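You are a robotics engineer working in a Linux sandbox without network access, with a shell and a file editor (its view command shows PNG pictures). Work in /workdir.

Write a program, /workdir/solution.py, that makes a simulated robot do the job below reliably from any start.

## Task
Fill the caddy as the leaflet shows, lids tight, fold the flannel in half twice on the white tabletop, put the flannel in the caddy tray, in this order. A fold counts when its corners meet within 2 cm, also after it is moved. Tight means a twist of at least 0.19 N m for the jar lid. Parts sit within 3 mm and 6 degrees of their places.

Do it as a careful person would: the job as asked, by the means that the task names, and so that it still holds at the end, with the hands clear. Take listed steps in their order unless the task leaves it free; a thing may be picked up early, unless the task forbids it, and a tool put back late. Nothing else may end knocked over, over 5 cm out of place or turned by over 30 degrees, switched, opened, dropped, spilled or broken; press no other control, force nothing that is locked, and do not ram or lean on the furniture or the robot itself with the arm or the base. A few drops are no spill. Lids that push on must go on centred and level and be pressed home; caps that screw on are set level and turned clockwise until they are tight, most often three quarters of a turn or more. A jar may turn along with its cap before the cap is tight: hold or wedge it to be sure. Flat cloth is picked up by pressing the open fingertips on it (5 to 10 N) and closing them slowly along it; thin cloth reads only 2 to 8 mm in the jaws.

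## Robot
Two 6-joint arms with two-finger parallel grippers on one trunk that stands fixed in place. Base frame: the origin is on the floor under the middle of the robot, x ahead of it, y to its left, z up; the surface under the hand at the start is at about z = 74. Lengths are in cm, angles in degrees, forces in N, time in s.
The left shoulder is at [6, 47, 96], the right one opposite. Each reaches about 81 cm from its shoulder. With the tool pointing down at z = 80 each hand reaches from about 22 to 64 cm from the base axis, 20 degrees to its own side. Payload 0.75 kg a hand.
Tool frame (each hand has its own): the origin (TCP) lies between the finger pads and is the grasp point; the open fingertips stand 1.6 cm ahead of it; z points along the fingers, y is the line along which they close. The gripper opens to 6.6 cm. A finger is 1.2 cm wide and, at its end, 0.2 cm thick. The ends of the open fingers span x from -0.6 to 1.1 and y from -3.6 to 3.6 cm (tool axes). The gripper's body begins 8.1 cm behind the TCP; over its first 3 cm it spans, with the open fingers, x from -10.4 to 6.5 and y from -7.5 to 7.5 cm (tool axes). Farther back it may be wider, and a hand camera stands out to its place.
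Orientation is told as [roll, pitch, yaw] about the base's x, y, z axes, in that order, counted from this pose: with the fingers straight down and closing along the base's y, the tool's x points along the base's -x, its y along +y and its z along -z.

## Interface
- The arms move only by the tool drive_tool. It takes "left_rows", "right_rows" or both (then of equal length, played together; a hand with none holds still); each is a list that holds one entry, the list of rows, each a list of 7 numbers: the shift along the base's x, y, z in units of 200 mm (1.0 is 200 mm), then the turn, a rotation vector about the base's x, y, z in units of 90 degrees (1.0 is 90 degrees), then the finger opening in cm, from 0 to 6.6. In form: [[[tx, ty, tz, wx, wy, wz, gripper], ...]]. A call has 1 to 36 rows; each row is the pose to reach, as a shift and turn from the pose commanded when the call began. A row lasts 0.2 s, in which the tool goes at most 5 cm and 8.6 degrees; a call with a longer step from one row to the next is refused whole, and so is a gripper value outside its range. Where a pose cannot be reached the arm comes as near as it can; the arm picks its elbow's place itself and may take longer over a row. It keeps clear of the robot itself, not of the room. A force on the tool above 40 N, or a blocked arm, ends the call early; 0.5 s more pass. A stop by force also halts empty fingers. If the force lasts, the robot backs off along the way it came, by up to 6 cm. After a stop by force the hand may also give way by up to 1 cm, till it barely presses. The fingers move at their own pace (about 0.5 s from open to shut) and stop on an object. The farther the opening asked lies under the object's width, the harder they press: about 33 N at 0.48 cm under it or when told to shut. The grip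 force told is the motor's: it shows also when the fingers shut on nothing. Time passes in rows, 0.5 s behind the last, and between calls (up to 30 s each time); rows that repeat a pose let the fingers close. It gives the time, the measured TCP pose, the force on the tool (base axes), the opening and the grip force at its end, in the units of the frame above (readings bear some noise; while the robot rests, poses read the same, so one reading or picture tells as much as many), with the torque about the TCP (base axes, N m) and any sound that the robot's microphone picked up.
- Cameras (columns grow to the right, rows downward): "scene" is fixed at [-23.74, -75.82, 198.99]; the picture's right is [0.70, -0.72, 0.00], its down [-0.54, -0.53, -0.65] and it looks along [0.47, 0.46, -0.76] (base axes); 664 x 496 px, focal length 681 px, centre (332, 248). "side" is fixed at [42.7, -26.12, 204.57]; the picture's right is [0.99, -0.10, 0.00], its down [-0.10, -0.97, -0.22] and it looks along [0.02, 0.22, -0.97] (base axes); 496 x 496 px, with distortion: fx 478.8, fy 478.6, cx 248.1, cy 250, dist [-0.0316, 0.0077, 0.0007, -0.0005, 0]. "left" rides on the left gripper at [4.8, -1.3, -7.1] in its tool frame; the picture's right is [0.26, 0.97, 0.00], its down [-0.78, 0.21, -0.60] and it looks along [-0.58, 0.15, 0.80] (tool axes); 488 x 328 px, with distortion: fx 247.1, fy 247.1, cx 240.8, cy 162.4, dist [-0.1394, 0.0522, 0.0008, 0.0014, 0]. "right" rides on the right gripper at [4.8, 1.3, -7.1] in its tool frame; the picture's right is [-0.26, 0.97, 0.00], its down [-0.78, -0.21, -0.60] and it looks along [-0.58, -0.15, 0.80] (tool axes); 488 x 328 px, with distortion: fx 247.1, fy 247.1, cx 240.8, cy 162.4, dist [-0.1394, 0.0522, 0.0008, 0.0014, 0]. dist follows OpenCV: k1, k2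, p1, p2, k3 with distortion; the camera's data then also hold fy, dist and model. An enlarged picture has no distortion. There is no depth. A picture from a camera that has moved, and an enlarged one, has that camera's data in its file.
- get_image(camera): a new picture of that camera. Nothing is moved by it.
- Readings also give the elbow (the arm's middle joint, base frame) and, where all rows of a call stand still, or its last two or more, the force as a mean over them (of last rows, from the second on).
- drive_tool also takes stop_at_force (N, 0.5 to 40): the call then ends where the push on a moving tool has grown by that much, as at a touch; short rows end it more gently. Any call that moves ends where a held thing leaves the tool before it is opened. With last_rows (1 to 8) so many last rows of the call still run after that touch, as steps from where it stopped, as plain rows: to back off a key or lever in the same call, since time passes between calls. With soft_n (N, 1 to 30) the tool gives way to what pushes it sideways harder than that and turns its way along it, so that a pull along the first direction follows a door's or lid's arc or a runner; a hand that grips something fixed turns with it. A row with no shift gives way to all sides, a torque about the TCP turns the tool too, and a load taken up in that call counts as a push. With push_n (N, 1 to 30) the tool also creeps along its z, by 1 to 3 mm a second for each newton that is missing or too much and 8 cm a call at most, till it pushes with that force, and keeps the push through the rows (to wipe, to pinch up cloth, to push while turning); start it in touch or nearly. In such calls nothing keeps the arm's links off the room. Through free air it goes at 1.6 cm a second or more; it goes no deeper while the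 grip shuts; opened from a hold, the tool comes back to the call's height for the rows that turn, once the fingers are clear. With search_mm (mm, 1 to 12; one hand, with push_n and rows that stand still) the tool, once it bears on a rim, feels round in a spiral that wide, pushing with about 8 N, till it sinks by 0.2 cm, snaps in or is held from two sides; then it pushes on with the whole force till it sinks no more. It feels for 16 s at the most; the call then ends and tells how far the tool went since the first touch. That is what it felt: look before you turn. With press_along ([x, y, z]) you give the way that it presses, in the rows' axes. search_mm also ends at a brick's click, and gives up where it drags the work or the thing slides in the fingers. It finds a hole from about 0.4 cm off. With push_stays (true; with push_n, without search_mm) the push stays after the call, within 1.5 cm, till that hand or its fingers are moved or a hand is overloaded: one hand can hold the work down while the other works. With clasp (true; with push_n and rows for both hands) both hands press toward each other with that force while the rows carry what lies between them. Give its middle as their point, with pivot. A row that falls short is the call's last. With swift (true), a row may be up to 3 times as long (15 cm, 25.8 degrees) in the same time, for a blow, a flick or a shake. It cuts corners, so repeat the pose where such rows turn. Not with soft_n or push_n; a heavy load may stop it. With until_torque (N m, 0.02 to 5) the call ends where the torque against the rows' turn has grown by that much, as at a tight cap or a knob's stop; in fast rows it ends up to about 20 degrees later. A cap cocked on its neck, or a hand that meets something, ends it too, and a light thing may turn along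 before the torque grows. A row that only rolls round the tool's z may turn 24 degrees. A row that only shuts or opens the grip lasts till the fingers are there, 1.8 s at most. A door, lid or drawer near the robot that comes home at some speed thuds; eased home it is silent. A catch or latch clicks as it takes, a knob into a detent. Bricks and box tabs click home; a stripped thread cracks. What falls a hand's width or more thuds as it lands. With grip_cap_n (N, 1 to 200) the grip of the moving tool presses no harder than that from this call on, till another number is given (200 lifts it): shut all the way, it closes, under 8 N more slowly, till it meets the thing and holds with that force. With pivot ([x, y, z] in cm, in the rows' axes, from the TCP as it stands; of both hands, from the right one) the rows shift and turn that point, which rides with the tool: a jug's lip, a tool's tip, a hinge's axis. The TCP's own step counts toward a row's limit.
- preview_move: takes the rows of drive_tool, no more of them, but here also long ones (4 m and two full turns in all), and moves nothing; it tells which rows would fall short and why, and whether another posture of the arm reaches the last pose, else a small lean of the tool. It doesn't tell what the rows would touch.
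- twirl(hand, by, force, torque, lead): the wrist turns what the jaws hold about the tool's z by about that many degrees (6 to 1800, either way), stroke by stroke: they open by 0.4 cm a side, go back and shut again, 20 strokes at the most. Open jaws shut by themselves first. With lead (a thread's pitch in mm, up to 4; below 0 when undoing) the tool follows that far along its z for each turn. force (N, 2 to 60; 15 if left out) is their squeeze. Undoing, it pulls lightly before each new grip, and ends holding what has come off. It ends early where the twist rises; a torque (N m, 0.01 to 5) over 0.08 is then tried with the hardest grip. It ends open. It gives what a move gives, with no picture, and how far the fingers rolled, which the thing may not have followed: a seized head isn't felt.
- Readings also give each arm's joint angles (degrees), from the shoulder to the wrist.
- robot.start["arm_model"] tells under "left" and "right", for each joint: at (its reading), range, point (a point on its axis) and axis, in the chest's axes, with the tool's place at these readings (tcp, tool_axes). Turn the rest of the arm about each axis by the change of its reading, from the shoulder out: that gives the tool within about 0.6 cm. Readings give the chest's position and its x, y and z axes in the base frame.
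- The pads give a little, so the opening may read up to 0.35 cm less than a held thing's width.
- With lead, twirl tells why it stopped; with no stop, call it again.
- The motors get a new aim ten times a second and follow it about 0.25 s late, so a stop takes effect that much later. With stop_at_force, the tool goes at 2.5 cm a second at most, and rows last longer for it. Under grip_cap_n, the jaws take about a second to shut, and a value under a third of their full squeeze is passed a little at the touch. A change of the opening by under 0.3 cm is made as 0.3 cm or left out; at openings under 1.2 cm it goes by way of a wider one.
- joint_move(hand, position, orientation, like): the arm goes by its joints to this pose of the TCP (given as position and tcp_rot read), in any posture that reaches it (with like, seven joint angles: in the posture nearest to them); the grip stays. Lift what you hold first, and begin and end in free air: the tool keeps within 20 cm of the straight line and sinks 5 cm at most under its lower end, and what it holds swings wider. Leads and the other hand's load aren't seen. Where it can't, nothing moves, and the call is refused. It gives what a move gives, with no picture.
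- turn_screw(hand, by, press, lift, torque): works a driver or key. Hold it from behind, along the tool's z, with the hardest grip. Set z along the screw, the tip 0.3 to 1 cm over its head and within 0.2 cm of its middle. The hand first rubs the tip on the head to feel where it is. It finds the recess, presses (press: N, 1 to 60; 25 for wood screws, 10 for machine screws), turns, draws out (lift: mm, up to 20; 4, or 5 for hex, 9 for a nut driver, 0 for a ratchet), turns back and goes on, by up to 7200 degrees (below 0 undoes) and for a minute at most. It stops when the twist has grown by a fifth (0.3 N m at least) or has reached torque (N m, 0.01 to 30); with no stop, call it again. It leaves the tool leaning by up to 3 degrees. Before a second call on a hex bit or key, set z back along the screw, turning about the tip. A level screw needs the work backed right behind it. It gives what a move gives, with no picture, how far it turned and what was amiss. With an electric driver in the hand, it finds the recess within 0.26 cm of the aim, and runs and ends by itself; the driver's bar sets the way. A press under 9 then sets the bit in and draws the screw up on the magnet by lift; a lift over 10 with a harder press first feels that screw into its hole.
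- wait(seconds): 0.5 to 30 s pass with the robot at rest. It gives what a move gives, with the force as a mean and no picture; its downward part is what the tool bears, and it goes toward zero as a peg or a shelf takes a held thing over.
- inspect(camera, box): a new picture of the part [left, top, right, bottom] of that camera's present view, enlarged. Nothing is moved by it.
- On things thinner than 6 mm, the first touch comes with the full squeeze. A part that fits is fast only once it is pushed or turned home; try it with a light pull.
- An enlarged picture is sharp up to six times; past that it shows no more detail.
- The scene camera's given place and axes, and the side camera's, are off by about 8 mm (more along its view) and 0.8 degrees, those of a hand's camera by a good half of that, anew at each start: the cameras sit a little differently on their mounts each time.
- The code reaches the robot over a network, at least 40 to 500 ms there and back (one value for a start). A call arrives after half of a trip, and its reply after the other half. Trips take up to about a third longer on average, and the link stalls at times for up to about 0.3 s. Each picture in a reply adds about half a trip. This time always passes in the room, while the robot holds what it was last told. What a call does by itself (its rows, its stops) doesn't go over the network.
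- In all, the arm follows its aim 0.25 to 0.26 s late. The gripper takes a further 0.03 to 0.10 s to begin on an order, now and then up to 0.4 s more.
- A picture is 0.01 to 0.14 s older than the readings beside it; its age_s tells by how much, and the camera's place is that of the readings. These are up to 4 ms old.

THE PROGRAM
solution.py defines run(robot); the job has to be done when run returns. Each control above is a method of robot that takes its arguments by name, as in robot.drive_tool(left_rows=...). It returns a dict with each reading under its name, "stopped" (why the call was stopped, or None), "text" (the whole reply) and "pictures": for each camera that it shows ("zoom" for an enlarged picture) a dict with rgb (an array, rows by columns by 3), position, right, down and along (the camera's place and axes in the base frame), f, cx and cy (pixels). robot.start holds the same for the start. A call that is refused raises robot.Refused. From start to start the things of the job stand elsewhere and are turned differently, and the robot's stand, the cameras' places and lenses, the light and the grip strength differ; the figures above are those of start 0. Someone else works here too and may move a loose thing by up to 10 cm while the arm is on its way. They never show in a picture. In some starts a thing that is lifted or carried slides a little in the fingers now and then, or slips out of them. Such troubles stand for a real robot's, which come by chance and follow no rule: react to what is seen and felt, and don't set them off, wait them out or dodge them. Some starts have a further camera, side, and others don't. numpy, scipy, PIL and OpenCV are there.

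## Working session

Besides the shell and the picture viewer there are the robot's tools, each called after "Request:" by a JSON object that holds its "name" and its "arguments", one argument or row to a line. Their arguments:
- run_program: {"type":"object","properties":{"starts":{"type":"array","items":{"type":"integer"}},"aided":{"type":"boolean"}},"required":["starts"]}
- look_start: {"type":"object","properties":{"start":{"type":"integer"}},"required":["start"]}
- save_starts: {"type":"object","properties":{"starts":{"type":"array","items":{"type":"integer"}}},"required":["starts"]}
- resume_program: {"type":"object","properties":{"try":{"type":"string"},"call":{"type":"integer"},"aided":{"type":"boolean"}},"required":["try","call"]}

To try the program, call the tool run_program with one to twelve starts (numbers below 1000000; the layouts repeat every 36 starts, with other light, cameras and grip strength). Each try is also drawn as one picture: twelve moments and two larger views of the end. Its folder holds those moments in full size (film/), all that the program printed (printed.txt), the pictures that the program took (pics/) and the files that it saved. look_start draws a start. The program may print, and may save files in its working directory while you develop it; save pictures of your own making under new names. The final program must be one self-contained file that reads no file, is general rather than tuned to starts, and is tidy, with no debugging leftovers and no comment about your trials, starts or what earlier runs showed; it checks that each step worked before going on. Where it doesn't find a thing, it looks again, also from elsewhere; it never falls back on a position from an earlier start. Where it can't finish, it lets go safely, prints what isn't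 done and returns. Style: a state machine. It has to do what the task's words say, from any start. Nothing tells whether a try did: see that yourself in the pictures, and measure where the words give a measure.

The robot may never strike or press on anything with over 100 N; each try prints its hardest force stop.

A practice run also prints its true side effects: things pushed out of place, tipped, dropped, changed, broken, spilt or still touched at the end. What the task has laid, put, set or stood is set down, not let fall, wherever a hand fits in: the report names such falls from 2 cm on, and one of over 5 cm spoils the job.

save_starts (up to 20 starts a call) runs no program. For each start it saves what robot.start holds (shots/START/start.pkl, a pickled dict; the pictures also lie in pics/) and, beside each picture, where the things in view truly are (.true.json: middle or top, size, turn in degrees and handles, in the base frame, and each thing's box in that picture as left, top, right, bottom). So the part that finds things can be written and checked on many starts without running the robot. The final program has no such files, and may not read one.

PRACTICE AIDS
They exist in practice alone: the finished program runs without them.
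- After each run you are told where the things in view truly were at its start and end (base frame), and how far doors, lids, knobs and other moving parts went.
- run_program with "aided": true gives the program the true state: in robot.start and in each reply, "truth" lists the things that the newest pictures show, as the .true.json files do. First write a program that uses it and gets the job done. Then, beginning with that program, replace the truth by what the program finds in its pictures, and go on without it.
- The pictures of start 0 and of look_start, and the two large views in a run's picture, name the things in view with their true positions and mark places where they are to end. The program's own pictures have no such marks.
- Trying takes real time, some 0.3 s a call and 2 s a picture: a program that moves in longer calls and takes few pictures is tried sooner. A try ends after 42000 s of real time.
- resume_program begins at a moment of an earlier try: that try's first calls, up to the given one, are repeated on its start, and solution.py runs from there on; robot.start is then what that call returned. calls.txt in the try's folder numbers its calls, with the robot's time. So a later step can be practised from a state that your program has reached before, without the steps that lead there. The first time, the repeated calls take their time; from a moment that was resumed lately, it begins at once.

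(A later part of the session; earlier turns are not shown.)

```bash
cd /workdir && cat src/40_eyes.py src/50_bench.py src/55_scout.py
```

```text
# ---------------------------------------------------------------- cameras and calibration

# Sections of a finger from its tip backward: z, lowest and highest x, thickness along y (tool axes).
FINGER = np.array([(1.6, -0.6, 0.62, 0.25), (-3.2, -1.0, 1.65, 2.4), (-4.3, -1.5, 2.2, 3.4), (-6.4, -1.5, 2.2, 4.2)])


def finger_points(width):
    """Corners of the fingers' convex pieces, in the tool frame."""
    return [np.array([(x, side * (width / 2 + y), z) for z, low, high, thick in FINGER[k:k + 2]
                      for x in (low, high) for y in (0, thick)])
            for side in (-1, 1) for k in range(len(FINGER) - 1)]


Sighting = namedtuple("Sighting", "camera q relative weight")


class Eyes:
    """Takes pictures, and keeps arms, cameras and caddy in one common frame."""

    ARM_SPREAD = np.array([1.2, 0.5, 0.5, 2.5, 2.5, 2.5, 0.35, 0.35, 0.4, 0.35, 0.35, 0.35])

    def __init__(self, rig):
        self.rig = rig
        pictures = rig.robot.start["pictures"]
        self.arms = {arm.side: arm for arm in rig.arms}
        self.lenses = {name: View(picture, given_pose(picture), np.ones(3)) for name, picture in pictures.items()}
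        self.white = {name: white_of(picture["rgb"]) for name, picture in pictures.items()}
        self.fixed = {name: given_pose(pictures[name]) for name in pictures if name not in self.arms}
        self.errors = np.zeros(24)
        self.sightings = []
        self.caddy = None

    def camera_pose(self, camera):
        arm = self.arms.get(camera)
        return arm.pose @ arm.mount if arm else self.fixed[camera]

    def look(self, camera, at=None, radius=0.0):
        """A new picture; given a point and a radius, enlarged to show that ball."""
        box = None if at is None else self.box(camera, at, radius)
        if box:
            picture = self.rig.robot.inspect(camera=camera, box=box)["pictures"]["zoom"]
        else:
            picture = self.rig.robot.get_image(camera=camera)["pictures"][camera]
        arm = self.arms.get(camera)
        if arm:
            arm.q = arm.kin.backward(given_pose(picture) @ inverse(arm.given_mount))
        view = View(picture, self.camera_pose(camera), self.white[camera])
        if arm:
            for finger in finger_points(arm.width):
                view.hide(carry(arm.pose, finger))
        return view

    def box(self, camera, at, radius):
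        lens = self.lenses[camera]
        local = carry(inverse(self.camera_pose(camera)), at)
        half = max(lens.focal[0] * radius / max(local[2], 1.0), lens.size[1] / 12)
        if half > 0.45 * lens.size[1]:
            return None
        middle = np.clip(lens.image_of(local), half, lens.size - half)
        return [int(v) for v in (*(middle - half), *(middle + half))]

    def note(self, arm, view, fit):
        """Keep what a hand's picture of the caddy tells about the arm."""
        noise = np.linalg.inv(fit.information + 1e-2 * np.eye(6)) + np.diag([0.02] * 3 + [0.04] * 3) ** 2
        self.sightings.append(Sighting(arm.side, arm.q.copy(), inverse(view.pose) @ fit.pose,
                                       np.linalg.cholesky(np.linalg.inv(noise)).T))

    def residuals(self, values):
        result = []
        for seen in self.sightings:
            arm = self.arms[seen.camera]
            errors = values[:12] if arm is self.rig.left else values[12:24]
            camera = arm.kin.forward(seen.q + np.radians(errors[:6])) @ arm.given_mount @ nudge(errors[6:])
            off = inverse(camera @ seen.relative) @ table_pose(*values[24:])
            result.append(seen.weight @ np.append(off[:3, 3], np.degrees(cv2.Rodrigues(off[:3, :3])[0])))
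        return np.array(result)

    def adjust(self):
        """Fit joint zeros, camera mounts and the caddy's stand to all sightings; returns the worst misfit."""
        first = np.concatenate([self.errors, table_values(self.caddy)])
        middle = np.where(np.arange(len(first)) < 24, 0.0, first)
        spread = np.concatenate([self.ARM_SPREAD, self.ARM_SPREAD, [3.0, 3.0, 6.0]])

        def cost(values):
            off = self.residuals(values)
            off = off / (1 + (length(off)[:, None] / 4) ** 2) ** 0.25
            return np.append(off, (values - middle) / spread)

        values = least_squares(cost, first, x_scale=spread, max_nfev=12).x
        self.errors, self.caddy = values[:24], table_pose(*values[24:])
        for arm, errors in zip(self.rig.arms, self.errors.reshape(2, 12)):
            arm.zero, arm.mount = np.radians(errors[:6]), arm.given_mount @ nudge(errors[6:])
        return length(self.residuals(values)).max()


def aim_camera(arm, rotation, target, distance, ahead=0.25):
    """The hand's pose at which its camera sees the target ahead of the fingertips."""
    sight = rotation @ arm.mount[:3, :3] @ unit(np.array([0.0, -ahead, 1.0]))
    return frame(rotation, target - distance * sight - rotation @ arm.mount[:3, 3])


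def calibration_poses(arm, caddy, count):
    """Poses that show the caddy to the hand's camera and differ as much as can be."""
    target, poses = carry(caddy, [0.0, -3.0, 2.0]), []
    outward = arm.bearing(target)
    near = arm.side == "right"
    for yaw in np.radians(np.arange(-100, 101, 20)) + outward:
        for lean in np.radians([0, 15, 30] if near else [0, 15, 30, 45]):
            for way in np.radians([-120, -60, 0, 60, 120] if lean else [0]) + outward:
                for distance in (22, 28, 36) if near else (30, 40, 50, 60):
                    pose = aim_camera(arm, hand_rotation(yaw, lean, way), target, distance)
                    x, y, z = pose[:3, 3] - TABLE_Z * UP
                    q = arm.joints_for(pose)
                    if (arm.reaches(pose, 40) and 15 < z < 32 and 20 < x < 44 + 0.3 * z and abs(q[3]) < 0.8
                            and abs(q[5]) < 2.2 and pose[2, 0] > -0.2):
                        poses.append((q * [0.5, 1, 1, 2, 2, 1], pose))
    joints = np.array([q for q, _ in poses])
    chosen = [int(length(joints - joints.mean(0)).argmin())]
    while len(chosen) < count:
        chosen.append(int(length(joints[:, None] - joints[chosen]).min(1).argmax()))
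    return [poses[k][1] for k in chosen[:1] + sorted(chosen[1:], key=lambda k: joints[k, 5])]
# ---------------------------------------------------------------- what stands where

# Where each part's foot belongs, in the caddy's frame.
SEATS = {part: np.array([*HOLES[hole][:2], HOLE_FLOOR + rise]) for part, hole, rise in (
    (JAR, "jar", 0.0), (SIEVE, "jar", 0.4), (LID, "jar", 4.5), (BOTTLE, "bottle", 0.0),
    (CAP, "bottle", 7.7), (LOUPE, "loupe", 0.0), (BRUSH, "brush", 0.0))}

# The gripper's body and its camera as boxes (tool axes): lowest x, highest x, half width, front z.
HAND_BOXES = ((-10.4, 6.5, 7.5, -8.1), (2.5, 6.8, 3.7, -6.0))
HAND_CORNERS = np.array([(x, side * y, z) for x, y, z in ((-10.4, 4, -8.1), (6.8, 4, -6), (-3, 7.5, -8.1),
                                                         (3, 7.5, -8.1), (0, 4, 1.6)) for side in (-1, 1)])
PLATFORM_EDGE, PLATFORM_TOP = 17.5, 84.0


def hand_gap(points, width):
    """How far the hand, open that wide, stays from points given in its own frame."""
    x, y, z = points[:, 0], np.abs(points[:, 1]), points[:, 2]
    low, high, thick = (np.interp(-z, -FINGER[:, 0], FINGER[:, k]) for k in (1, 2, 3))
    boxes = ((low, high, width / 2 + thick, FINGER[0, 0]), *HAND_BOXES)
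    return min(np.max([a - x, x - b, y - half, z - front], axis=0).min(initial=9.0) for a, b, half, front in boxes)


class Bench:
    """The parts' places, and a map of where the tabletop is bare or covered by the flannel."""

    STEP = 0.4

    def __init__(self, eyes):
        self.eyes = eyes
        self.loose = {}
        self.seated = []
        self.grid = table_grid(self.STEP)
        self.bare = np.zeros(self.grid.shape[:2], bool)
        self.cloth = np.zeros(self.grid.shape[:2], bool)
        self.sharpness = np.zeros(self.grid.shape[:2])
        self.far = np.array([58.0, 62.0])

    def seat(self, part):
        return carry(self.eyes.caddy, SEATS[part])

    def standing(self, but=()):
        """Each known part with the place of its foot."""
        places = {**self.loose, **{part: self.seat(part) for part in self.seated}}
        return {part: place for part, place in places.items() if part not in but}

    def hide_parts(self, view, but=()):
        for part, place in self.standing(but).items():
            view.hide(part.outline + place)

    def obstacles(self, but=(), caddy=True):
        rim = with_height(rectangle(CADDY_HALF, 30)[0], CADDY_TOP if caddy else -9.0)
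        return np.vstack([carry(self.eyes.caddy, rim)]
                         + [part.skin + place for part, place in self.standing(but).items()])

    def room_gap(self, pose):
        """How far the hand stays inside the space above the things, and clear of the robot's platform."""
        x, y, z = carry(pose, HAND_CORNERS).T
        return min((self.far[0] + 0.3 * (z - TABLE_Z) - x).min() + 1.0, (self.far[1] - y).min() + 1.0,
                   np.maximum(x - PLATFORM_EDGE, z - PLATFORM_TOP).min())

    def chart(self, view):
        """Enter what a picture shows of the tabletop, where it shows it best."""
        uv = view.project(self.grid)
        sight = self.grid - view.eye
        sharpness = ((sample(view.clear, uv) > 0.99) * (unit(sight) @ view.pose[:3, 2] > 0.6)
                     * np.abs(sight[..., 2]) / length(sight) ** 2)
        better = sharpness > self.sharpness
        self.bare[better] = sample(view.material("table"), uv)[better] > 0.5
        self.cloth[better] = sample(view.material("purple"), uv)[better] > 0.5
        self.sharpness[better] = sharpness[better]

    def detect(self, view, part):
        """The best fit of a loose, upright part anywhere in the picture, or None."""
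        fits = []
        for place in [p for p in colour_blobs(view, part)
                      if self.may_stand_at(p) and angle_between(view.eye - p, UP) < 52][:5]:
            fit = fit_standing(view, part, at_height(place, TABLE_Z), 1.0 + part.top / 5)
            if convinces(fit, part) and self.may_stand_at(fit.pose[:3, 3]):
                fits.append(fit)
        return max(fits, key=merit, default=None)

    def may_stand_at(self, place):
        in_caddy = np.all(np.abs(carry(inverse(self.eyes.caddy), place)[:2]) < CADDY_HALF)
        return 18.0 < place[0] < 72.0 and -45.0 < place[1] < 68.0 and not in_caddy

    def put(self, part, place):
        self.loose[part] = at_height(place, TABLE_Z)
        self.far = np.maximum(self.far, place[:2] + [part.radius + 2.0, 8.0])

    def free_spots(self, part):
        """Places where the part could stand within both hands' reach, the handiest first."""
        size = 2 * math.ceil((part.radius + 0.6) / self.STEP) + 1
        disc = cv2.getStructuringElement(cv2.MORPH_ELLIPSE, (size, size))
        bare = cv2.morphologyEx(self.bare.astype(np.uint8), cv2.MORPH_CLOSE, np.ones((3, 3), np.uint8))
        on_bare, on_top = (cv2.erode(mask, disc)[::3, ::3] > 0 for mask in (bare, bare | self.cloth))
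        spots = self.grid[::3, ::3]
        reach = np.max([length((spots - arm.kin.shoulder)[..., :2]) for arm in self.eyes.rig.arms], axis=0)
        cost = np.maximum(reach, 54.0) + 0.05 * reach + 12.0 * ~on_bare + np.maximum(26.0 - spots[..., 0], 0)
        for other, place in self.standing([part]).items():
            cost += 3.0 * np.maximum(5.0 + other.radius + part.radius / 2 - length((spots - place)[..., :2]), 0)
        off_caddy = (np.abs(carry(inverse(self.eyes.caddy), spots)[..., :2]) - CADDY_HALF).max(-1)
        usable = on_top & (reach < 64.0) & (off_caddy > part.radius + 2.5)
        return spots[usable][np.argsort(cost[usable])]
# ---------------------------------------------------------------- looking for things

class Scout:
    """Moves the cameras about to calibrate the arms and to find caddy and parts."""

    TRAVEL_Z = TABLE_Z + 14.5

    def __init__(self, rig, eyes, bench):
        self.rig, self.eyes, self.bench = rig, eyes, bench

    def travel(self, arm, goal, level=TRAVEL_Z, grip=None, pace=4.0):
        """Go to a pose, passing over the things with the TCP no lower than that level."""
        ends = [shifted(pose, max(level - pose[2, 3], 0) * UP) for pose in (arm.pose, goal)]
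        goals = ends[:1] * bool(arm.place[2] < level - 0.5) + ends[1:] + [goal] * bool(goal[2, 3] < level)
        self.rig.move(arm, *goals, pace=pace, grip=grip)

    def park(self, arm):
        """Take a hand out of the other one's way."""
        place = np.array([30.0, 42.0, 102.0] if arm is self.rig.left else [28.0, -50.0, 102.0])
        if length(arm.place - place) > 3 and arm.place[1] * np.sign(place[1]) < 32:
            self.travel(arm, frame(hand_rotation(arm.bearing(place)), place), pace=4.5)

    def hover(self, arm, x, y, height):
        """Bring the camera as near above a point of the table as the arm gets; False if it cannot."""
        yaw = math.radians(-15 if arm is self.rig.left else 15)
        target = np.array([x, y, TABLE_Z])
        for lean in np.radians([0, 10, 20, 30, 40]):
            pose = aim_camera(arm, hand_rotation(yaw, lean, arm.bearing(target)), target, height + 8.0, 0.36)
            if arm.reaches(pose, 36) and self.bench.room_gap(pose) > 0:
                if abs(y) < 25 or y * arm.kin.shoulder[1] < 0:
                    self.park(self.rig.other(arm))
                self.travel(arm, pose, pace=4.5)
                return True
        return False

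    def overlook(self, arm, x, y, height=28.0):
        return self.eyes.look(arm.side) if self.hover(arm, x, y, height) else None

    def update(self, view, best):
        """Enter the parts that the picture shows better than best ({part: merit}) tells."""
        for part in PARTS:
            fit = None if part in self.bench.seated else self.bench.detect(view, part)
            if fit and merit(fit) > best.get(part, 0):
                best[part] = merit(fit)
                self.bench.put(part, fit.pose[:3, 3])

    def survey(self, wanted=PARTS):
        """Look over the table until the wanted parts are found, and chart it anew."""
        left, right = self.rig.arms
        self.bench.sharpness[:] = 0
        best = {}
        lookouts = [(right, 27, -5), (right, 42, -5), (left, 27, 18), (left, 30, 42), (left, 41, 36), (left, 53, 33),
                    (left, 50, 50), (left, 36, 54), (left, 24, 34), (left, 48, 18), (left, 60, 42), (right, 28, -25),
                    (right, 54, -15)]
        for count, (arm, x, y) in enumerate(lookouts):
            if count >= 6 and all(part in best for part in wanted):
                break
            view = self.overlook(arm, x, y)
            if view:
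                self.bench.chart(view)
                self.update(view, best)
                dbg('survey', arm.side, x, y, {p.name: round(m, 1) for p, m in best.items()})  #dbg
        missing = [part.name for part in wanted if part not in best]
        if missing:
            raise Trouble("not found: " + ", ".join(missing))

    def locate(self, arm, part):
        """Look from above where the part was last seen; failing that, everywhere."""
        best = {}
        view = self.overlook(arm, *self.bench.loose[part][:2], 20.0) if part in self.bench.loose else None
        if view:
            self.update(view, best)
        if part not in best:
            self.survey([part])

    def caddy_view(self, view, doubt):
        """The fit of the caddy near its last known stand, or None."""
        self.bench.hide_parts(view)
        fit = sight_caddy(view, self.eyes.caddy, doubt)
        dbg('caddy_view', doubt, fit.support, fit.count, fit.values, fit.spread)  #dbg
        tilt = angle_between(fit.pose[:3, 2], UP)
        return fit if fit.support > 0.6 and fit.count > 35 and tilt < 3 + doubt else None

    def find_caddy(self, look=None):
        """Search for the caddy anywhere on the right hand's side of the table."""
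        arm, last = self.rig.right, self.eyes.caddy
        near = [] if last is None else [tuple(last[:2, 3])]
        for x, y in near + [(42, -28), (50, -22), (36, -36), (52, -36), (34, -18)]:
            if not self.hover(arm, x, y, 32.0):
                continue
            view = look() if look else self.eyes.look(arm.side)
            score, self.eyes.caddy = search_caddy(view)
            fit = self.caddy_view(view, 4.0)
            dbg('find_caddy', x, y, score, table_values(self.eyes.caddy))  #dbg
            if fit and fit.count > 90:
                self.eyes.caddy = table_pose(*table_values(fit.pose))
                return
            self.eyes.caddy = last
        raise Trouble("the caddy is not in sight")

    def calibrate(self):
        """Show the caddy to each hand's camera from many sides, and fit the arms to the pictures."""
        self.eyes.sightings = []
        self.find_caddy()
        for arm in (self.rig.right, self.rig.left):
            self.park(self.rig.other(arm))
            seen, misfit = 0, 0.0
            for pose in calibration_poses(arm, self.eyes.caddy, 8):
                self.rig.move(arm, pose, pace=4.5)
                view = self.eyes.look(arm.side, carry(self.eyes.caddy, 2 * UP), 26.0 if seen < 2 else 21.0)
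                fit = sight_caddy(view, self.eyes.caddy, 9.0 if seen < 2 else 5.0)
                if fit.support > 0.6 and fit.count > 60:
                    self.eyes.note(arm, view, fit)
                    seen, misfit = seen + 1, self.eyes.adjust()
                dbg('calib', arm.side, arm.place, fit.support, fit.count, misfit, table_values(self.eyes.caddy))  #dbg
            if seen < 6 or misfit > 6:
                raise Trouble("the pictures of the caddy do not agree")
```

```bash
cd /workdir && cat src/60_handling.py src/62_fitting.py; cat dev/exp34.py; cat dev/harness.py dev/calib0.py dev/show.py dev/mk2.sh
```

```text
# ---------------------------------------------------------------- handling the parts

PAD = np.array([0.0, 0.0, 0.9])
Plan = namedtuple("Plan", "score lean pick_yaw place_yaw")

# What a part is set into or onto, and the height of that rim above the part's seat.
HOSTS = {SIEVE: (JAR, 5.2), LID: (JAR, 1.1), CAP: (BOTTLE, 1.3)}


def grasp_pose(part, foot, yaw, lean):
    """The hand's pose for holding an upright part; lean tips the hand about its closing axis."""
    rotation = hand_rotation(yaw, lean)
    return frame(rotation, foot + (part.hold + 0.7 + 0.5 * math.sin(lean)) * UP - rotation @ PAD)


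def opening_for(part, room):
    return min(Arm.OPEN, part.width + 2 * room)


class Handler:
    """Picks parts up and sets them down on the table."""

    def __init__(self, rig, eyes, bench, scout):
        self.rig, self.eyes, self.bench, self.scout = rig, eyes, bench, scout
        self.held = None

    def best_yaw(self, arm, part, foot, lean, obstacles):
        """The score and yaw of the hand's freest approach to a part that stands there."""
        options = [(-9.0, 0.0)]
        for turned in np.radians(np.arange(-150, 151, 15)):
            yaw = arm.bearing(foot) + turned
            pose = grasp_pose(part, foot, yaw, lean)
            if arm.reaches(pose, 28) and arm.reaches(shifted(pose, 11 * UP), 15):
                gap = min(hand_gap(carry(inverse(pose), obstacles), opening_for(part, 0.8)),
                          self.bench.room_gap(pose), 1.8)
                options.append((gap - 0.15 * abs(turned) - 1.5 * lean, yaw))
        return max(options)

    def around_seat(self, part):
        return self.bench.obstacles([part, SIEVE, *HOSTS.get(part, ())[:1]], False)

    def plan(self, arm, part, source, target=None):
        """The best way for a hand to take the part from source to a spot on the table or to its seat."""
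        around = self.bench.obstacles([part])
        there = around if target is not None else self.around_seat(part)
        plans = []
        for lean in np.radians([0] if part in (SIEVE, LID) and target is None else [0, 12, 24]):
            scores, yaws = zip(self.best_yaw(arm, part, source, lean, around),
                               self.best_yaw(arm, part, self.bench.seat(part) if target is None else target, lean, there))
            plans.append(Plan(min(scores), lean, *yaws))
            if min(scores) > 1.2:
                break
        return max(plans)

    def staging(self, part):
        """A spot where the left hand can leave the part for the right one, and the left hand's plan."""
        options = []
        for spot in self.bench.free_spots(part)[:60:3]:
            plan = self.plan(self.rig.left, part, self.bench.loose[part], spot)
            options.append((min(plan.score, self.plan(self.rig.right, part, spot).score), -len(options), spot, plan))
            if options[-1][0] > 0.9:
                break
        if not options or max(options)[0] < -0.3:
            raise Trouble(f"no way to hand the {part.name} over")
        return max(options)[2:]

    def pick(self, arm, part, plan):
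        """Take the part, after a close look has shown where exactly it stands."""
        rig, foot = self.rig, self.bench.loose[part]
        above = (part.top - part.hold + 2.0) * UP
        self.scout.park(rig.other(arm))
        self.scout.travel(arm, shifted(grasp_pose(part, foot, plan.pick_yaw, plan.lean), above), grip=Arm.OPEN)
        view = self.eyes.look(arm.side, foot + part.top / 2 * UP, part.radius + part.top / 4 + 1.5)
        fit = fit_standing(view, part, foot, 1.2)
        dbg('pick', arm.side, part.name, np.array(plan), 'fit', fit.pose[:3, 3] - foot, fit.support, fit.count)  #dbg
        show('pick', view, part, fit.pose)  #dbg
        if not convinces(fit, part):
            raise Trouble(f"the {part.name} is not where it was")
        foot = fit.pose[:3, 3]
        self.bench.put(part, foot)
        goal = grasp_pose(part, foot, plan.pick_yaw, plan.lean)
        rig.move(arm, shifted(goal, above - 0.8 * UP), pace=1.0, grip=opening_for(part, 0.8))
        rig.move(arm, shifted(goal, 0.5 * UP), pace=1.3)
        miss = rig.settle(arm, goal, PAD[2], 0.1, 3)
        rig.set_grip(arm, part.width - 0.3, 4)
        rig.set_grip(arm, 0.0)
        dbg('gripped', arm.width, miss, arm.place - goal[:3, 3])  #dbg
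        if abs(arm.width - part.width + 0.15) > 0.45:
            raise Trouble(f"the {part.name} is not in the jaws")
        self.held = inverse(arm.pose) @ frame(None, foot)
        self.held[1, 3] = 0.0
        del self.bench.loose[part]
        rig.move(arm, shifted(arm.pose, 2.5 * UP), pace=1.2)
        self.check_hold(arm, part, self.eyes.look(arm.side))

    def check_hold(self, arm, part, view):
        """Measure how the part sits in the fingers."""
        about_pad = arm.pose @ frame(None, PAD)
        before = frame(None, -PAD) @ self.held
        fit = fit_model([view], part.edges, lambda v: about_pad @ nudge([*v, 0.0]) @ before,
                        [0.2, 0.08, 0.3, 0.7, 2.0], (14, 9, 6, 4, 3, 2))
        dbg('hold', part.name, arm.width, fit.values, fit.spread, fit.support, fit.count)  #dbg
        show('hold', view, part, fit.pose)  #dbg
        if abs(arm.width - part.width + 0.15) > 0.45:
            raise Trouble(f"the {part.name} slipped out of the fingers")
        if fit.support > 0.4 and fit.count > 12:
            self.held = inverse(arm.pose) @ fit.pose

    def look_past(self, arm, part):
        """A picture in which the held part is measured and then ruled out."""
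        view = self.eyes.look(arm.side)
        self.check_hold(arm, part, view)
        view.hide(carry(arm.pose @ self.held, part.outline), 3)
        return view

    def hand_for(self, foot, plan):
        """The hand's pose that stands the held part upright on that point."""
        rotation = hand_rotation(plan.place_yaw, plan.lean)
        tilt = swing(rotation @ self.held[:3, 2], UP)
        if length(tilt) > math.radians(1.5):
            rotation = turn(tilt) @ rotation
        return frame(rotation, foot - rotation @ self.held[:3, 3])

    def bring(self, arm, foot, plan):
        """Carry the held part, clear of all others, until its foot is at that point."""
        goal = self.hand_for(foot, plan)
        self.scout.travel(arm, goal, goal[2, 3] - foot[2] + TABLE_Z + 12.0, pace=3.0)

    def let_go(self, arm, part, room):
        """Open the fingers a little and draw them straight up, off the part."""
        opening = opening_for(part, room)
        self.rig.follow({arm: [arm.q] * 4}, {arm: np.linspace(min(part.width + 0.1, opening), opening, 3)})
        self.held = None
        self.rig.move(arm, shifted(arm.pose, (part.top - part.hold + 2.5) * UP), pace=1.3)

    def set_down(self, arm, part, spot, plan):
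        self.bring(arm, spot + 2.0 * UP, plan)
        self.check_hold(arm, part, self.eyes.look(arm.side))
        goal = self.hand_for(spot, plan)
        self.rig.move(arm, shifted(goal, 0.6 * UP), pace=0.8)
        above = self.rig.press(arm, shifted(goal, -0.2 * UP), 3.0, 0.3)
        dbg('set_down', above - 0.2, arm.force)  #dbg
        self.bench.put(part, carry(arm.pose, self.held[:3, 3]))
        self.let_go(arm, part, 0.8)
class Fitter(Handler):
    """Seats the parts in the caddy, with the right hand."""

    TIGHT = 0.30
    NUDGES = 0.14 * np.array([(0, 0), (0, 0), (1, 0), (-1, 0), (0, 1), (0, -1)])

    def approach(self, arm, part, plan):
        """Carry the part over its seat, wherever the caddy now stands; returns the plan that suits."""
        for _ in range(3):
            self.bring(arm, at_height(self.bench.seat(part), TABLE_Z + 13.0 + 2.0 * (part is CAP)), plan)
            fit = self.scout.caddy_view(self.look_past(arm, part), 4.0)
            if fit:
                dbg('high', carry(fit.pose, SEATS[part]) - self.bench.seat(part), np.degrees(turn_of(fit.pose[:3, :3] @ self.eyes.caddy[:3, :3].T)))  #dbg
                self.eyes.caddy = table_pose(*table_values(fit.pose))
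                return plan
            self.scout.find_caddy(lambda: self.look_past(arm, part))
            score, yaw = self.best_yaw(arm, part, self.bench.seat(part), plan.lean, self.around_seat(part))
            if score < 0:
                raise Trouble(f"the {part.name}'s seat cannot be reached with this grip")
            plan = plan._replace(place_yaw=yaw)
        raise Trouble("the caddy is not where it was")

    def refit_caddy(self, view, part):
        """The caddy's pose as a close picture shows it around the part's seat."""
        self.bench.hide_parts(view)
        about = frame(None, self.bench.seat(part))
        fit = fit_model([view], caddy_edges, lambda v: about @ nudge(v) @ inverse(about) @ self.eyes.caddy,
                        [0.2, 0.2, 0.12, 0.3, 0.3, 0.3], (8, 6, 4, 3, 2))
        dbg('low', fit.values, fit.spread, fit.support, fit.count)  #dbg
        show('caddy', view, None, fit.pose)  #dbg
        if fit.support < 0.5:
            raise Trouble("the caddy is not where it was")
        return fit.pose

    def enter(self, arm, part, plan):
        """Lower the part past the rim of its seat; returns the hand's pose for the seated part."""
        rig, rim = self.rig, HOSTS.get(part, (None, CADDY_TOP - HOLE_FLOOR))[1]
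        for nudged in self.NUDGES:
            rig.move(arm, self.hand_for(self.bench.seat(part) + (rim + 2.2) * UP, plan), pace=2.0)
            seat = carry(self.refit_caddy(self.look_past(arm, part), part), SEATS[part])
            goal = self.hand_for(seat + rot_z(plan.place_yaw)[:, :2] @ nudged, plan)
            rig.move(arm, shifted(goal, (rim + 0.9) * UP), pace=1.2)
            miss = rig.settle(arm, shifted(goal, (rim + 0.4) * UP), self.held[2, 3])
            above = rig.press(arm, shifted(goal, (rim - 0.8) * UP), 0.0, 0.35)
            dbg('enter', part.name, miss, above, carry(arm.pose, self.held[:3, 3]) - seat, arm.force)  #dbg
            if above < 0.5:
                return goal
            rig.move(arm, shifted(arm.pose, 1.2 * UP), pace=0.8)
        raise Trouble(f"the {part.name} does not go into its seat")

    def insert(self, arm, part, plan):
        goal = self.enter(arm, part, self.approach(arm, part, plan))
        if part is LID:
            self.screw(arm, goal)
        else:
            rise, force = {SIEVE: (0.4, 0.0), CAP: (-0.2, 12.0)}.get(part, (-0.2, 4.0))
            above = self.rig.press(arm, shifted(goal, rise * UP), force, 0.7) + rise
            dbg('down', above, arm.place - goal[:3, 3], arm.force)  #dbg
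            if above > 0.9:
                raise Trouble(f"the {part.name} is stuck on its way down")
        top = carry(goal, self.held[:3, 3]) + part.top * UP
        self.let_go(arm, part, 0.22 if part is SIEVE else 0.6)
        self.bench.seated.append(part)
        if part is CAP:
            self.press_cap(arm, top, goal[:3, :3])
        self.check_seat(arm, part)

    def screw(self, arm, seated):
        """Turn the lid clockwise until it is tight, bearing down so that the jar stays put."""
        rig, twists, turned, force = self.rig, [0.0] * 4, 0, 22.0
        upright = arm.joints_for(seated)
        while np.mean(twists[-4:]) < self.TIGHT:
            if turned > 1300:
                raise Trouble("the lid does not get tight")
            if arm.q[5] > math.radians(140) or arm.place[2] < seated[2, 3] - 0.7:
                self.grip_again(arm, arm.pose_at(np.append(upright[:5], math.radians(-160))), turned)
            q = arm.joints_for(frame(seated[:3, :3], at_height(seated[:3, 3], arm.place[2])))
            command = np.append(arm.pressing(q + arm.slack(q)[0], force)[:5], arm.q[5])
            stop = rig.play({arm: [command + math.radians(step) * np.eye(6)[5] for step in (8, 16, 24)]})
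            if stop:
                raise Trouble(stop)
            turned += 24
            twists.append(-arm.moment @ arm.kin.forward(arm.q)[:3, 2])
            wanted = min(15.0 + 40.0 * max(twists[-3:]), 26.0)
            force = float(np.clip(force + 0.5 * (wanted - arm.force[2]), wanted, wanted + 18.0))
            dbg('turn', turned, force, 'lag', np.degrees(arm.lag[5]), 'tau', twists[-1], arm.force, arm.place - seated[:3, 3])  #dbg
        if turned < 200:
            raise Trouble("the lid is cocked on the jar")

    def grip_again(self, arm, seated, turned):
        """Let go of the lid, turn the wrist back and take it again."""
        rig, goal = self.rig, shifted(seated, max(0.45 - turned / 1200, 0.0) * UP)
        rig.follow({arm: [arm.q] * 3}, {arm: Arm.OPEN})
        rig.move(arm, goal, pace=3.0)
        rig.settle(arm, goal, PAD[2], 0.08, 3)
        rig.set_grip(arm, LID.width - 0.3, 3)
        rig.set_grip(arm, 0.0)
        dbg('regrip', arm.width, arm.place - goal[:3, 3])  #dbg
        if abs(arm.width - LID.width + 0.15) > 0.45:
            raise Trouble("the lid is not in the jaws")

    def press_cap(self, arm, top, rotation):
        """Press the cap home with the shut fingertips."""
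        rig, goal = self.rig, frame(rotation, top - rotation @ TIP)
        rig.move(arm, shifted(goal, 1.2 * UP), pace=1.0, grip=0.0)
        rig.settle(arm, shifted(goal, 0.7 * UP), TIP[2], 0.1, 3)
        heights = []
        for force in (6.0, 14.0, 22.0, 30.0, 6.0):
            heights.append(rig.press(arm, shifted(goal, (heights[-1] if heights else -0.2) * UP), force) + (heights[-1] if heights else -0.2))
            dbg('cap', force, arm.place - goal[:3, 3], arm.force)  #dbg
        rig.move(arm, shifted(goal, 3.0 * UP), pace=1.0, grip=Arm.OPEN)

    def check_seat(self, arm, part):
        """Look whether the part sits where it belongs."""
        view, seat = self.eyes.look(arm.side), self.bench.seat(part)
        hidden = 3.4 if part is SIEVE else CADDY_TOP - SEATS[part][2]
        fit = fit_model([view], lambda *seen: part.edges(*seen, hidden), lambda v: frame(None, seat) @ nudge([*v, 0.0]),
                        [0.3, 0.3, 0.4, 2.0, 2.0], (10, 6, 4, 3, 2))
        show('done', view, part, fit.pose)  #dbg
        off = fit.pose[:3, 3] - carry(self.refit_caddy(view, part), SEATS[part])
        dbg('seated', part.name, off, fit.values[3:], fit.spread, fit.support, fit.count)  #dbg
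def tell(robot,eyes,*names):
    T=robot.truth; c=T['caddy']; M=inverse(table_pose(*c['centre'][:2],c['yaw']))
    for n in names: t=T[n]; dbg('TRUE',n,carry(M,t['centre']),t['centre'],t.get('tilt'),t.get('foot_top_z'))
NAME={JAR:'soaking jar',SIEVE:'ring sieve',LID:'jar lid',BOTTLE:'silver wash bottle',CAP:'bottle cap',LOUPE:'eye loupe',BRUSH:'ring brush'}
def main(robot):
    robot=Logged(robot); rig=Rig(robot); eyes=Eyes(rig); bench=Bench(eyes); scout=Scout(rig,eyes,bench); cached_calibration(robot,rig,eyes,scout); H=Fitter(rig,eyes,bench,scout); L,A=rig.arms
    scout.survey()
    for part in PARTS:
      for attempt in range(3):
        try:
            if part not in bench.loose: scout.survey([part])
            if H.plan(A,part,bench.loose[part]).score<.7:
                scout.locate(L,part); spot,plan=H.staging(part); dbg('spot',spot); H.pick(L,part,plan); H.set_down(L,part,spot,plan)
            scout.locate(A,part); plan=H.plan(A,part,bench.loose[part]); H.pick(A,part,plan); H.insert(A,part,plan); tell(robot,eyes,NAME[part]); break
        except (Trouble,robot.Refused) as e:
            dbg('TROUBLE',robot.n,part.name,e,[(a.place,a.width) for a in rig.arms])
            for c in ('left','right','scene'): show('trouble',eyes.look(c),None,eyes.caddy)
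            tell(robot,eyes,NAME[part])
            if part in bench.seated: break
            for a in rig.arms:
                if a.grip<6 and a.width>.5 and H.held is not None: return
                if a.place[2]<88: rig.set_grip(a,6.6); rig.move(a,shifted(a.pose,(90-a.place[2])*UP))
            H.held=None; bench.loose.pop(part,None)
      else: return
    scout.park(A); eyes.look('scene'); tell(robot,eyes,*NAME.values())
# ---- development harness (never part of the final program) ----
import pickle as _pk, time as _tm, os as _os
class Logged:
    def __init__(self, robot):
        self._r = robot; self.start = robot.start; self.Refused = robot.Refused
        self.n = 0; self.truth = {}
        self._f = open('log.pkl', 'wb')
        self._put('start', {}, robot.start)
    def _put(self, name, kw, r):
        d = {k: v for k, v in r.items() if k != 'pictures'}
        d['pictures'] = {c: {k: v for k, v in p.items() if k != 'rgb'} for c, p in r.get('pictures', {}).items()}
        for t in r.get('truth') or []: self.truth[t['name']] = t
        _pk.dump((self.n, name, kw, d), self._f); self._f.flush()
    def __getattr__(self, name):
        fn = getattr(self._r, name)
        def call(**kw):
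            self.n += 1
            try: r = fn(**kw)
            except self.Refused as e:
                self._put(name, kw, {'refused': str(e)}); raise
            self._put(name, kw, r)
            return r
        return call
_dbg = open('debug.txt', 'w')
def dbg(*a):
    with np.printoptions(precision=2, suppress=True, linewidth=200):
        print(*[round(float(x), 2) if isinstance(x, (float, np.floating)) else x for x in a], file=_dbg, flush=True)

def run(robot):
    import traceback
    try: main(robot)
    except Exception: dbg('CRASH',traceback.format_exc()[-700:])
def cached_calibration(robot,rig,eyes,scout):
    key='/workdir/cache/c2_'+'_'.join(str(v) for v in robot.start['left_position']+robot.start['right_position'])
    if _os.path.exists(key):
        eyes.errors,eyes.caddy=_pk.load(open(key,'rb'))
        for arm,errors in zip(rig.arms,eyes.errors.reshape(2,12)): arm.zero,arm.mount=np.radians(errors[:6]),arm.given_mount@nudge(errors[6:])
    else:
        for k in range(3):
            try: scout.calibrate(); break
            except Trouble as e: dbg('TROUBLE',e)
        _pk.dump((eyes.errors,eyes.caddy),open(key,'wb'))
def counter():
    f='/workdir/cache/count'; import fcntl
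    with open(f,'a+') as h:
        fcntl.flock(h,fcntl.LOCK_EX); h.seek(0); n=len(h.read()); h.write('x')
    return n
_shown=[0]
def show(name,view,part,pose):
    im=(np.clip(view.image,0,1.1)**.8/1.08*255).astype(np.uint8)[:,:,::-1].copy()
    e=part.edges(view,pose) if part else caddy_edges(view,pose); uv=view.project(carry(pose,e.points)); c=sample(view.clear,uv)
    for p,k in zip(uv,c):
        if k>.5: cv2.circle(im,tuple(int(round(x)) for x in p),1,(0,0,255) if part is not SIEVE else (0,255,0),-1)
    _shown[0]+=1; n='%03d_%s_%s'%(_shown[0],name,part.name if part else ''); cv2.imwrite(n+'.jpg',im)
    d=dict(vars(view)); d['maps']={}; d['image']=d['image'].astype(np.float16); d.pop('features'); d['clear']=d['clear'].astype(np.uint8); _pk.dump((d,pose),open(n+'.pk','wb'))
def tell(robot,eyes,*names):
    T=robot.truth; c=T['caddy']; M=inverse(table_pose(*c['centre'][:2],c['yaw']))
    for n in names: t=T[n]; dbg('TRUE',n,carry(M,t['centre']),{k:v for k,v in t.items() if k not in ('name','centre','size','box')})
NAME={JAR:'soaking jar',SIEVE:'ring sieve',LID:'jar lid',BOTTLE:'silver wash bottle',CAP:'bottle cap',LOUPE:'eye loupe',BRUSH:'ring brush'}
#!/bin/bash
cd /workdir; rm -f cache/count; cat src/*.py dev/harness.py dev/calib0.py dev/show.py "$@" > solution.py; python3 -m py_compile solution.py && echo ok
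```

```bash
cd /workdir && cat dev/exp35.py; ls runs | tail -12; grep -h -E "turn|top|press" runs/051_start5/debug.txt | head -70
```

```text
class Trial(Fitter):
    def steps(self,arm,base,n,wanted,force,name,H=0,cap=18):
        rig=self.rig; side=unit(at_height(self.eyes.caddy[:3,3]-base[:3,3],0))*H
        for k in range(n):
            q=arm.joints_for(frame(base[:3,:3],at_height(base[:3,3],arm.place[2])))
            c=arm.pressing(q+arm.slack(q)[0],force)+arm.GIVE*arm.kin.torques(q,side,carry(arm.kin.forward(q),TIP)); c=np.append(c[:5],arm.q[5])
            stop=rig.play({arm:[c+math.radians(d)*np.eye(6)[5] for d in (8,16,24)]}); T=rig.robot.truth
            force=float(np.clip(force+.5*(wanted-arm.force[2]),wanted,wanted+cap))
            dbg(name,(stop or '')[:30],force,'tau',-arm.moment@arm.kin.forward(arm.q)[:3,2],arm.force,arm.place-base[:3,3],(T['soaking jar']['yaw']-T['jar lid']['yaw'])%360,T['jar lid']['yaw'],T['caddy']['centre'][:2])
        return force
    def screw(self,arm,seated):
        rig=self.rig; up=arm.joints_for(seated); back=arm.pose_at(np.append(up[:5],math.radians(-160)))
        f=self.steps(arm,seated,3,17,26,'a'); self.grip_again(arm,back,70); f=self.steps(arm,seated,12,17,f,'b'); self.grip_again(arm,back,360)
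        f=self.steps(arm,seated,12,22,f,'C')
        for phase in (('K','A') if counter()%2 else ('A','K')):
            if phase=='K':
                rig.set_grip(arm,6.6); self.grip_again(arm,back,900); self.steps(arm,seated,8,22,f,'K',13)
            else:
                rig.follow({arm:[arm.q]*3},{arm:6.6}); top=shifted(back,(LID.top-LID.hold)*UP); rig.move(arm,shifted(arm.pose,2.2*UP),pace=1.2); rig.move(arm,shifted(top,.9*UP),grip=4.4); rig.settle(arm,shifted(top,.6*UP),1.6,.08,3)
                rig.press(arm,shifted(top,-.2*UP),10); self.steps(arm,top,10,32,36,'A',0,16); rig.follow({arm:[arm.q]*3}); rig.move(arm,shifted(top,1.5*UP),pace=1); rig.set_grip(arm,6.6); rig.move(arm,shifted(back,2.2*UP))
                if phase=='A': rig.move(arm,back,pace=1)
def tell(robot,eyes,*names):
    T=robot.truth; c=T['caddy']; M=inverse(table_pose(*c['centre'][:2],c['yaw']))
    for n in names: t=T[n]; dbg('TRUE',n,carry(M,t['centre']),t['centre'],t.get('tilt'),t.get('foot_top_z'))
NAME={JAR:'soaking jar',SIEVE:'ring sieve',LID:'jar lid',BOTTLE:'silver wash bottle',CAP:'bottle cap',LOUPE:'eye loupe',BRUSH:'ring brush'}
def main(robot):
    robot=Logged(robot); rig=Rig(robot); eyes=Eyes(rig); bench=Bench(eyes); scout=Scout(rig,eyes,bench); cached_calibration(robot,rig,eyes,scout); H=Trial(rig,eyes,bench,scout); L,A=rig.arms
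    scout.survey()
    for part in (JAR,LID):
      for attempt in range(3):
        try:
            if part not in bench.loose: scout.survey([part])
            if H.plan(A,part,bench.loose[part]).score<.7:
                scout.locate(L,part); spot,plan=H.staging(part); dbg('spot',spot); H.pick(L,part,plan); H.set_down(L,part,spot,plan)
            scout.locate(A,part); plan=H.plan(A,part,bench.loose[part]); H.pick(A,part,plan); H.insert(A,part,plan); tell(robot,eyes,NAME[part]); break
        except (Trouble,robot.Refused) as e:
            dbg('TROUBLE',robot.n,part.name,e,[(a.place,a.width) for a in rig.arms])
            for c in ('left','right','scene'): show('trouble',eyes.look(c),None,eyes.caddy)
            tell(robot,eyes,NAME[part])
            if part in bench.seated: break
            for a in rig.arms:
                if a.grip<6 and a.width>.5 and H.held is not None: return
                if a.place[2]<88: rig.set_grip(a,6.6); rig.move(a,shifted(a.pose,(90-a.place[2])*UP))
            H.held=None; bench.loose.pop(part,None)
      else: return
    scout.park(A); eyes.look('scene'); tell(robot,eyes,NAME[LID])
049_start1
049_start3
049_start5
049_start6
049_start7
050_start0
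050_start1
050_start3
050_start5
051_start1
051_start3
051_start5
K stopped in row 3 (right hand): 40.0 tau 0.03 [-2.4 -2.5  2.5] [ 0.14 -0.64 -2.32] 196.0 -136.0 [42.3, -23.1]
```

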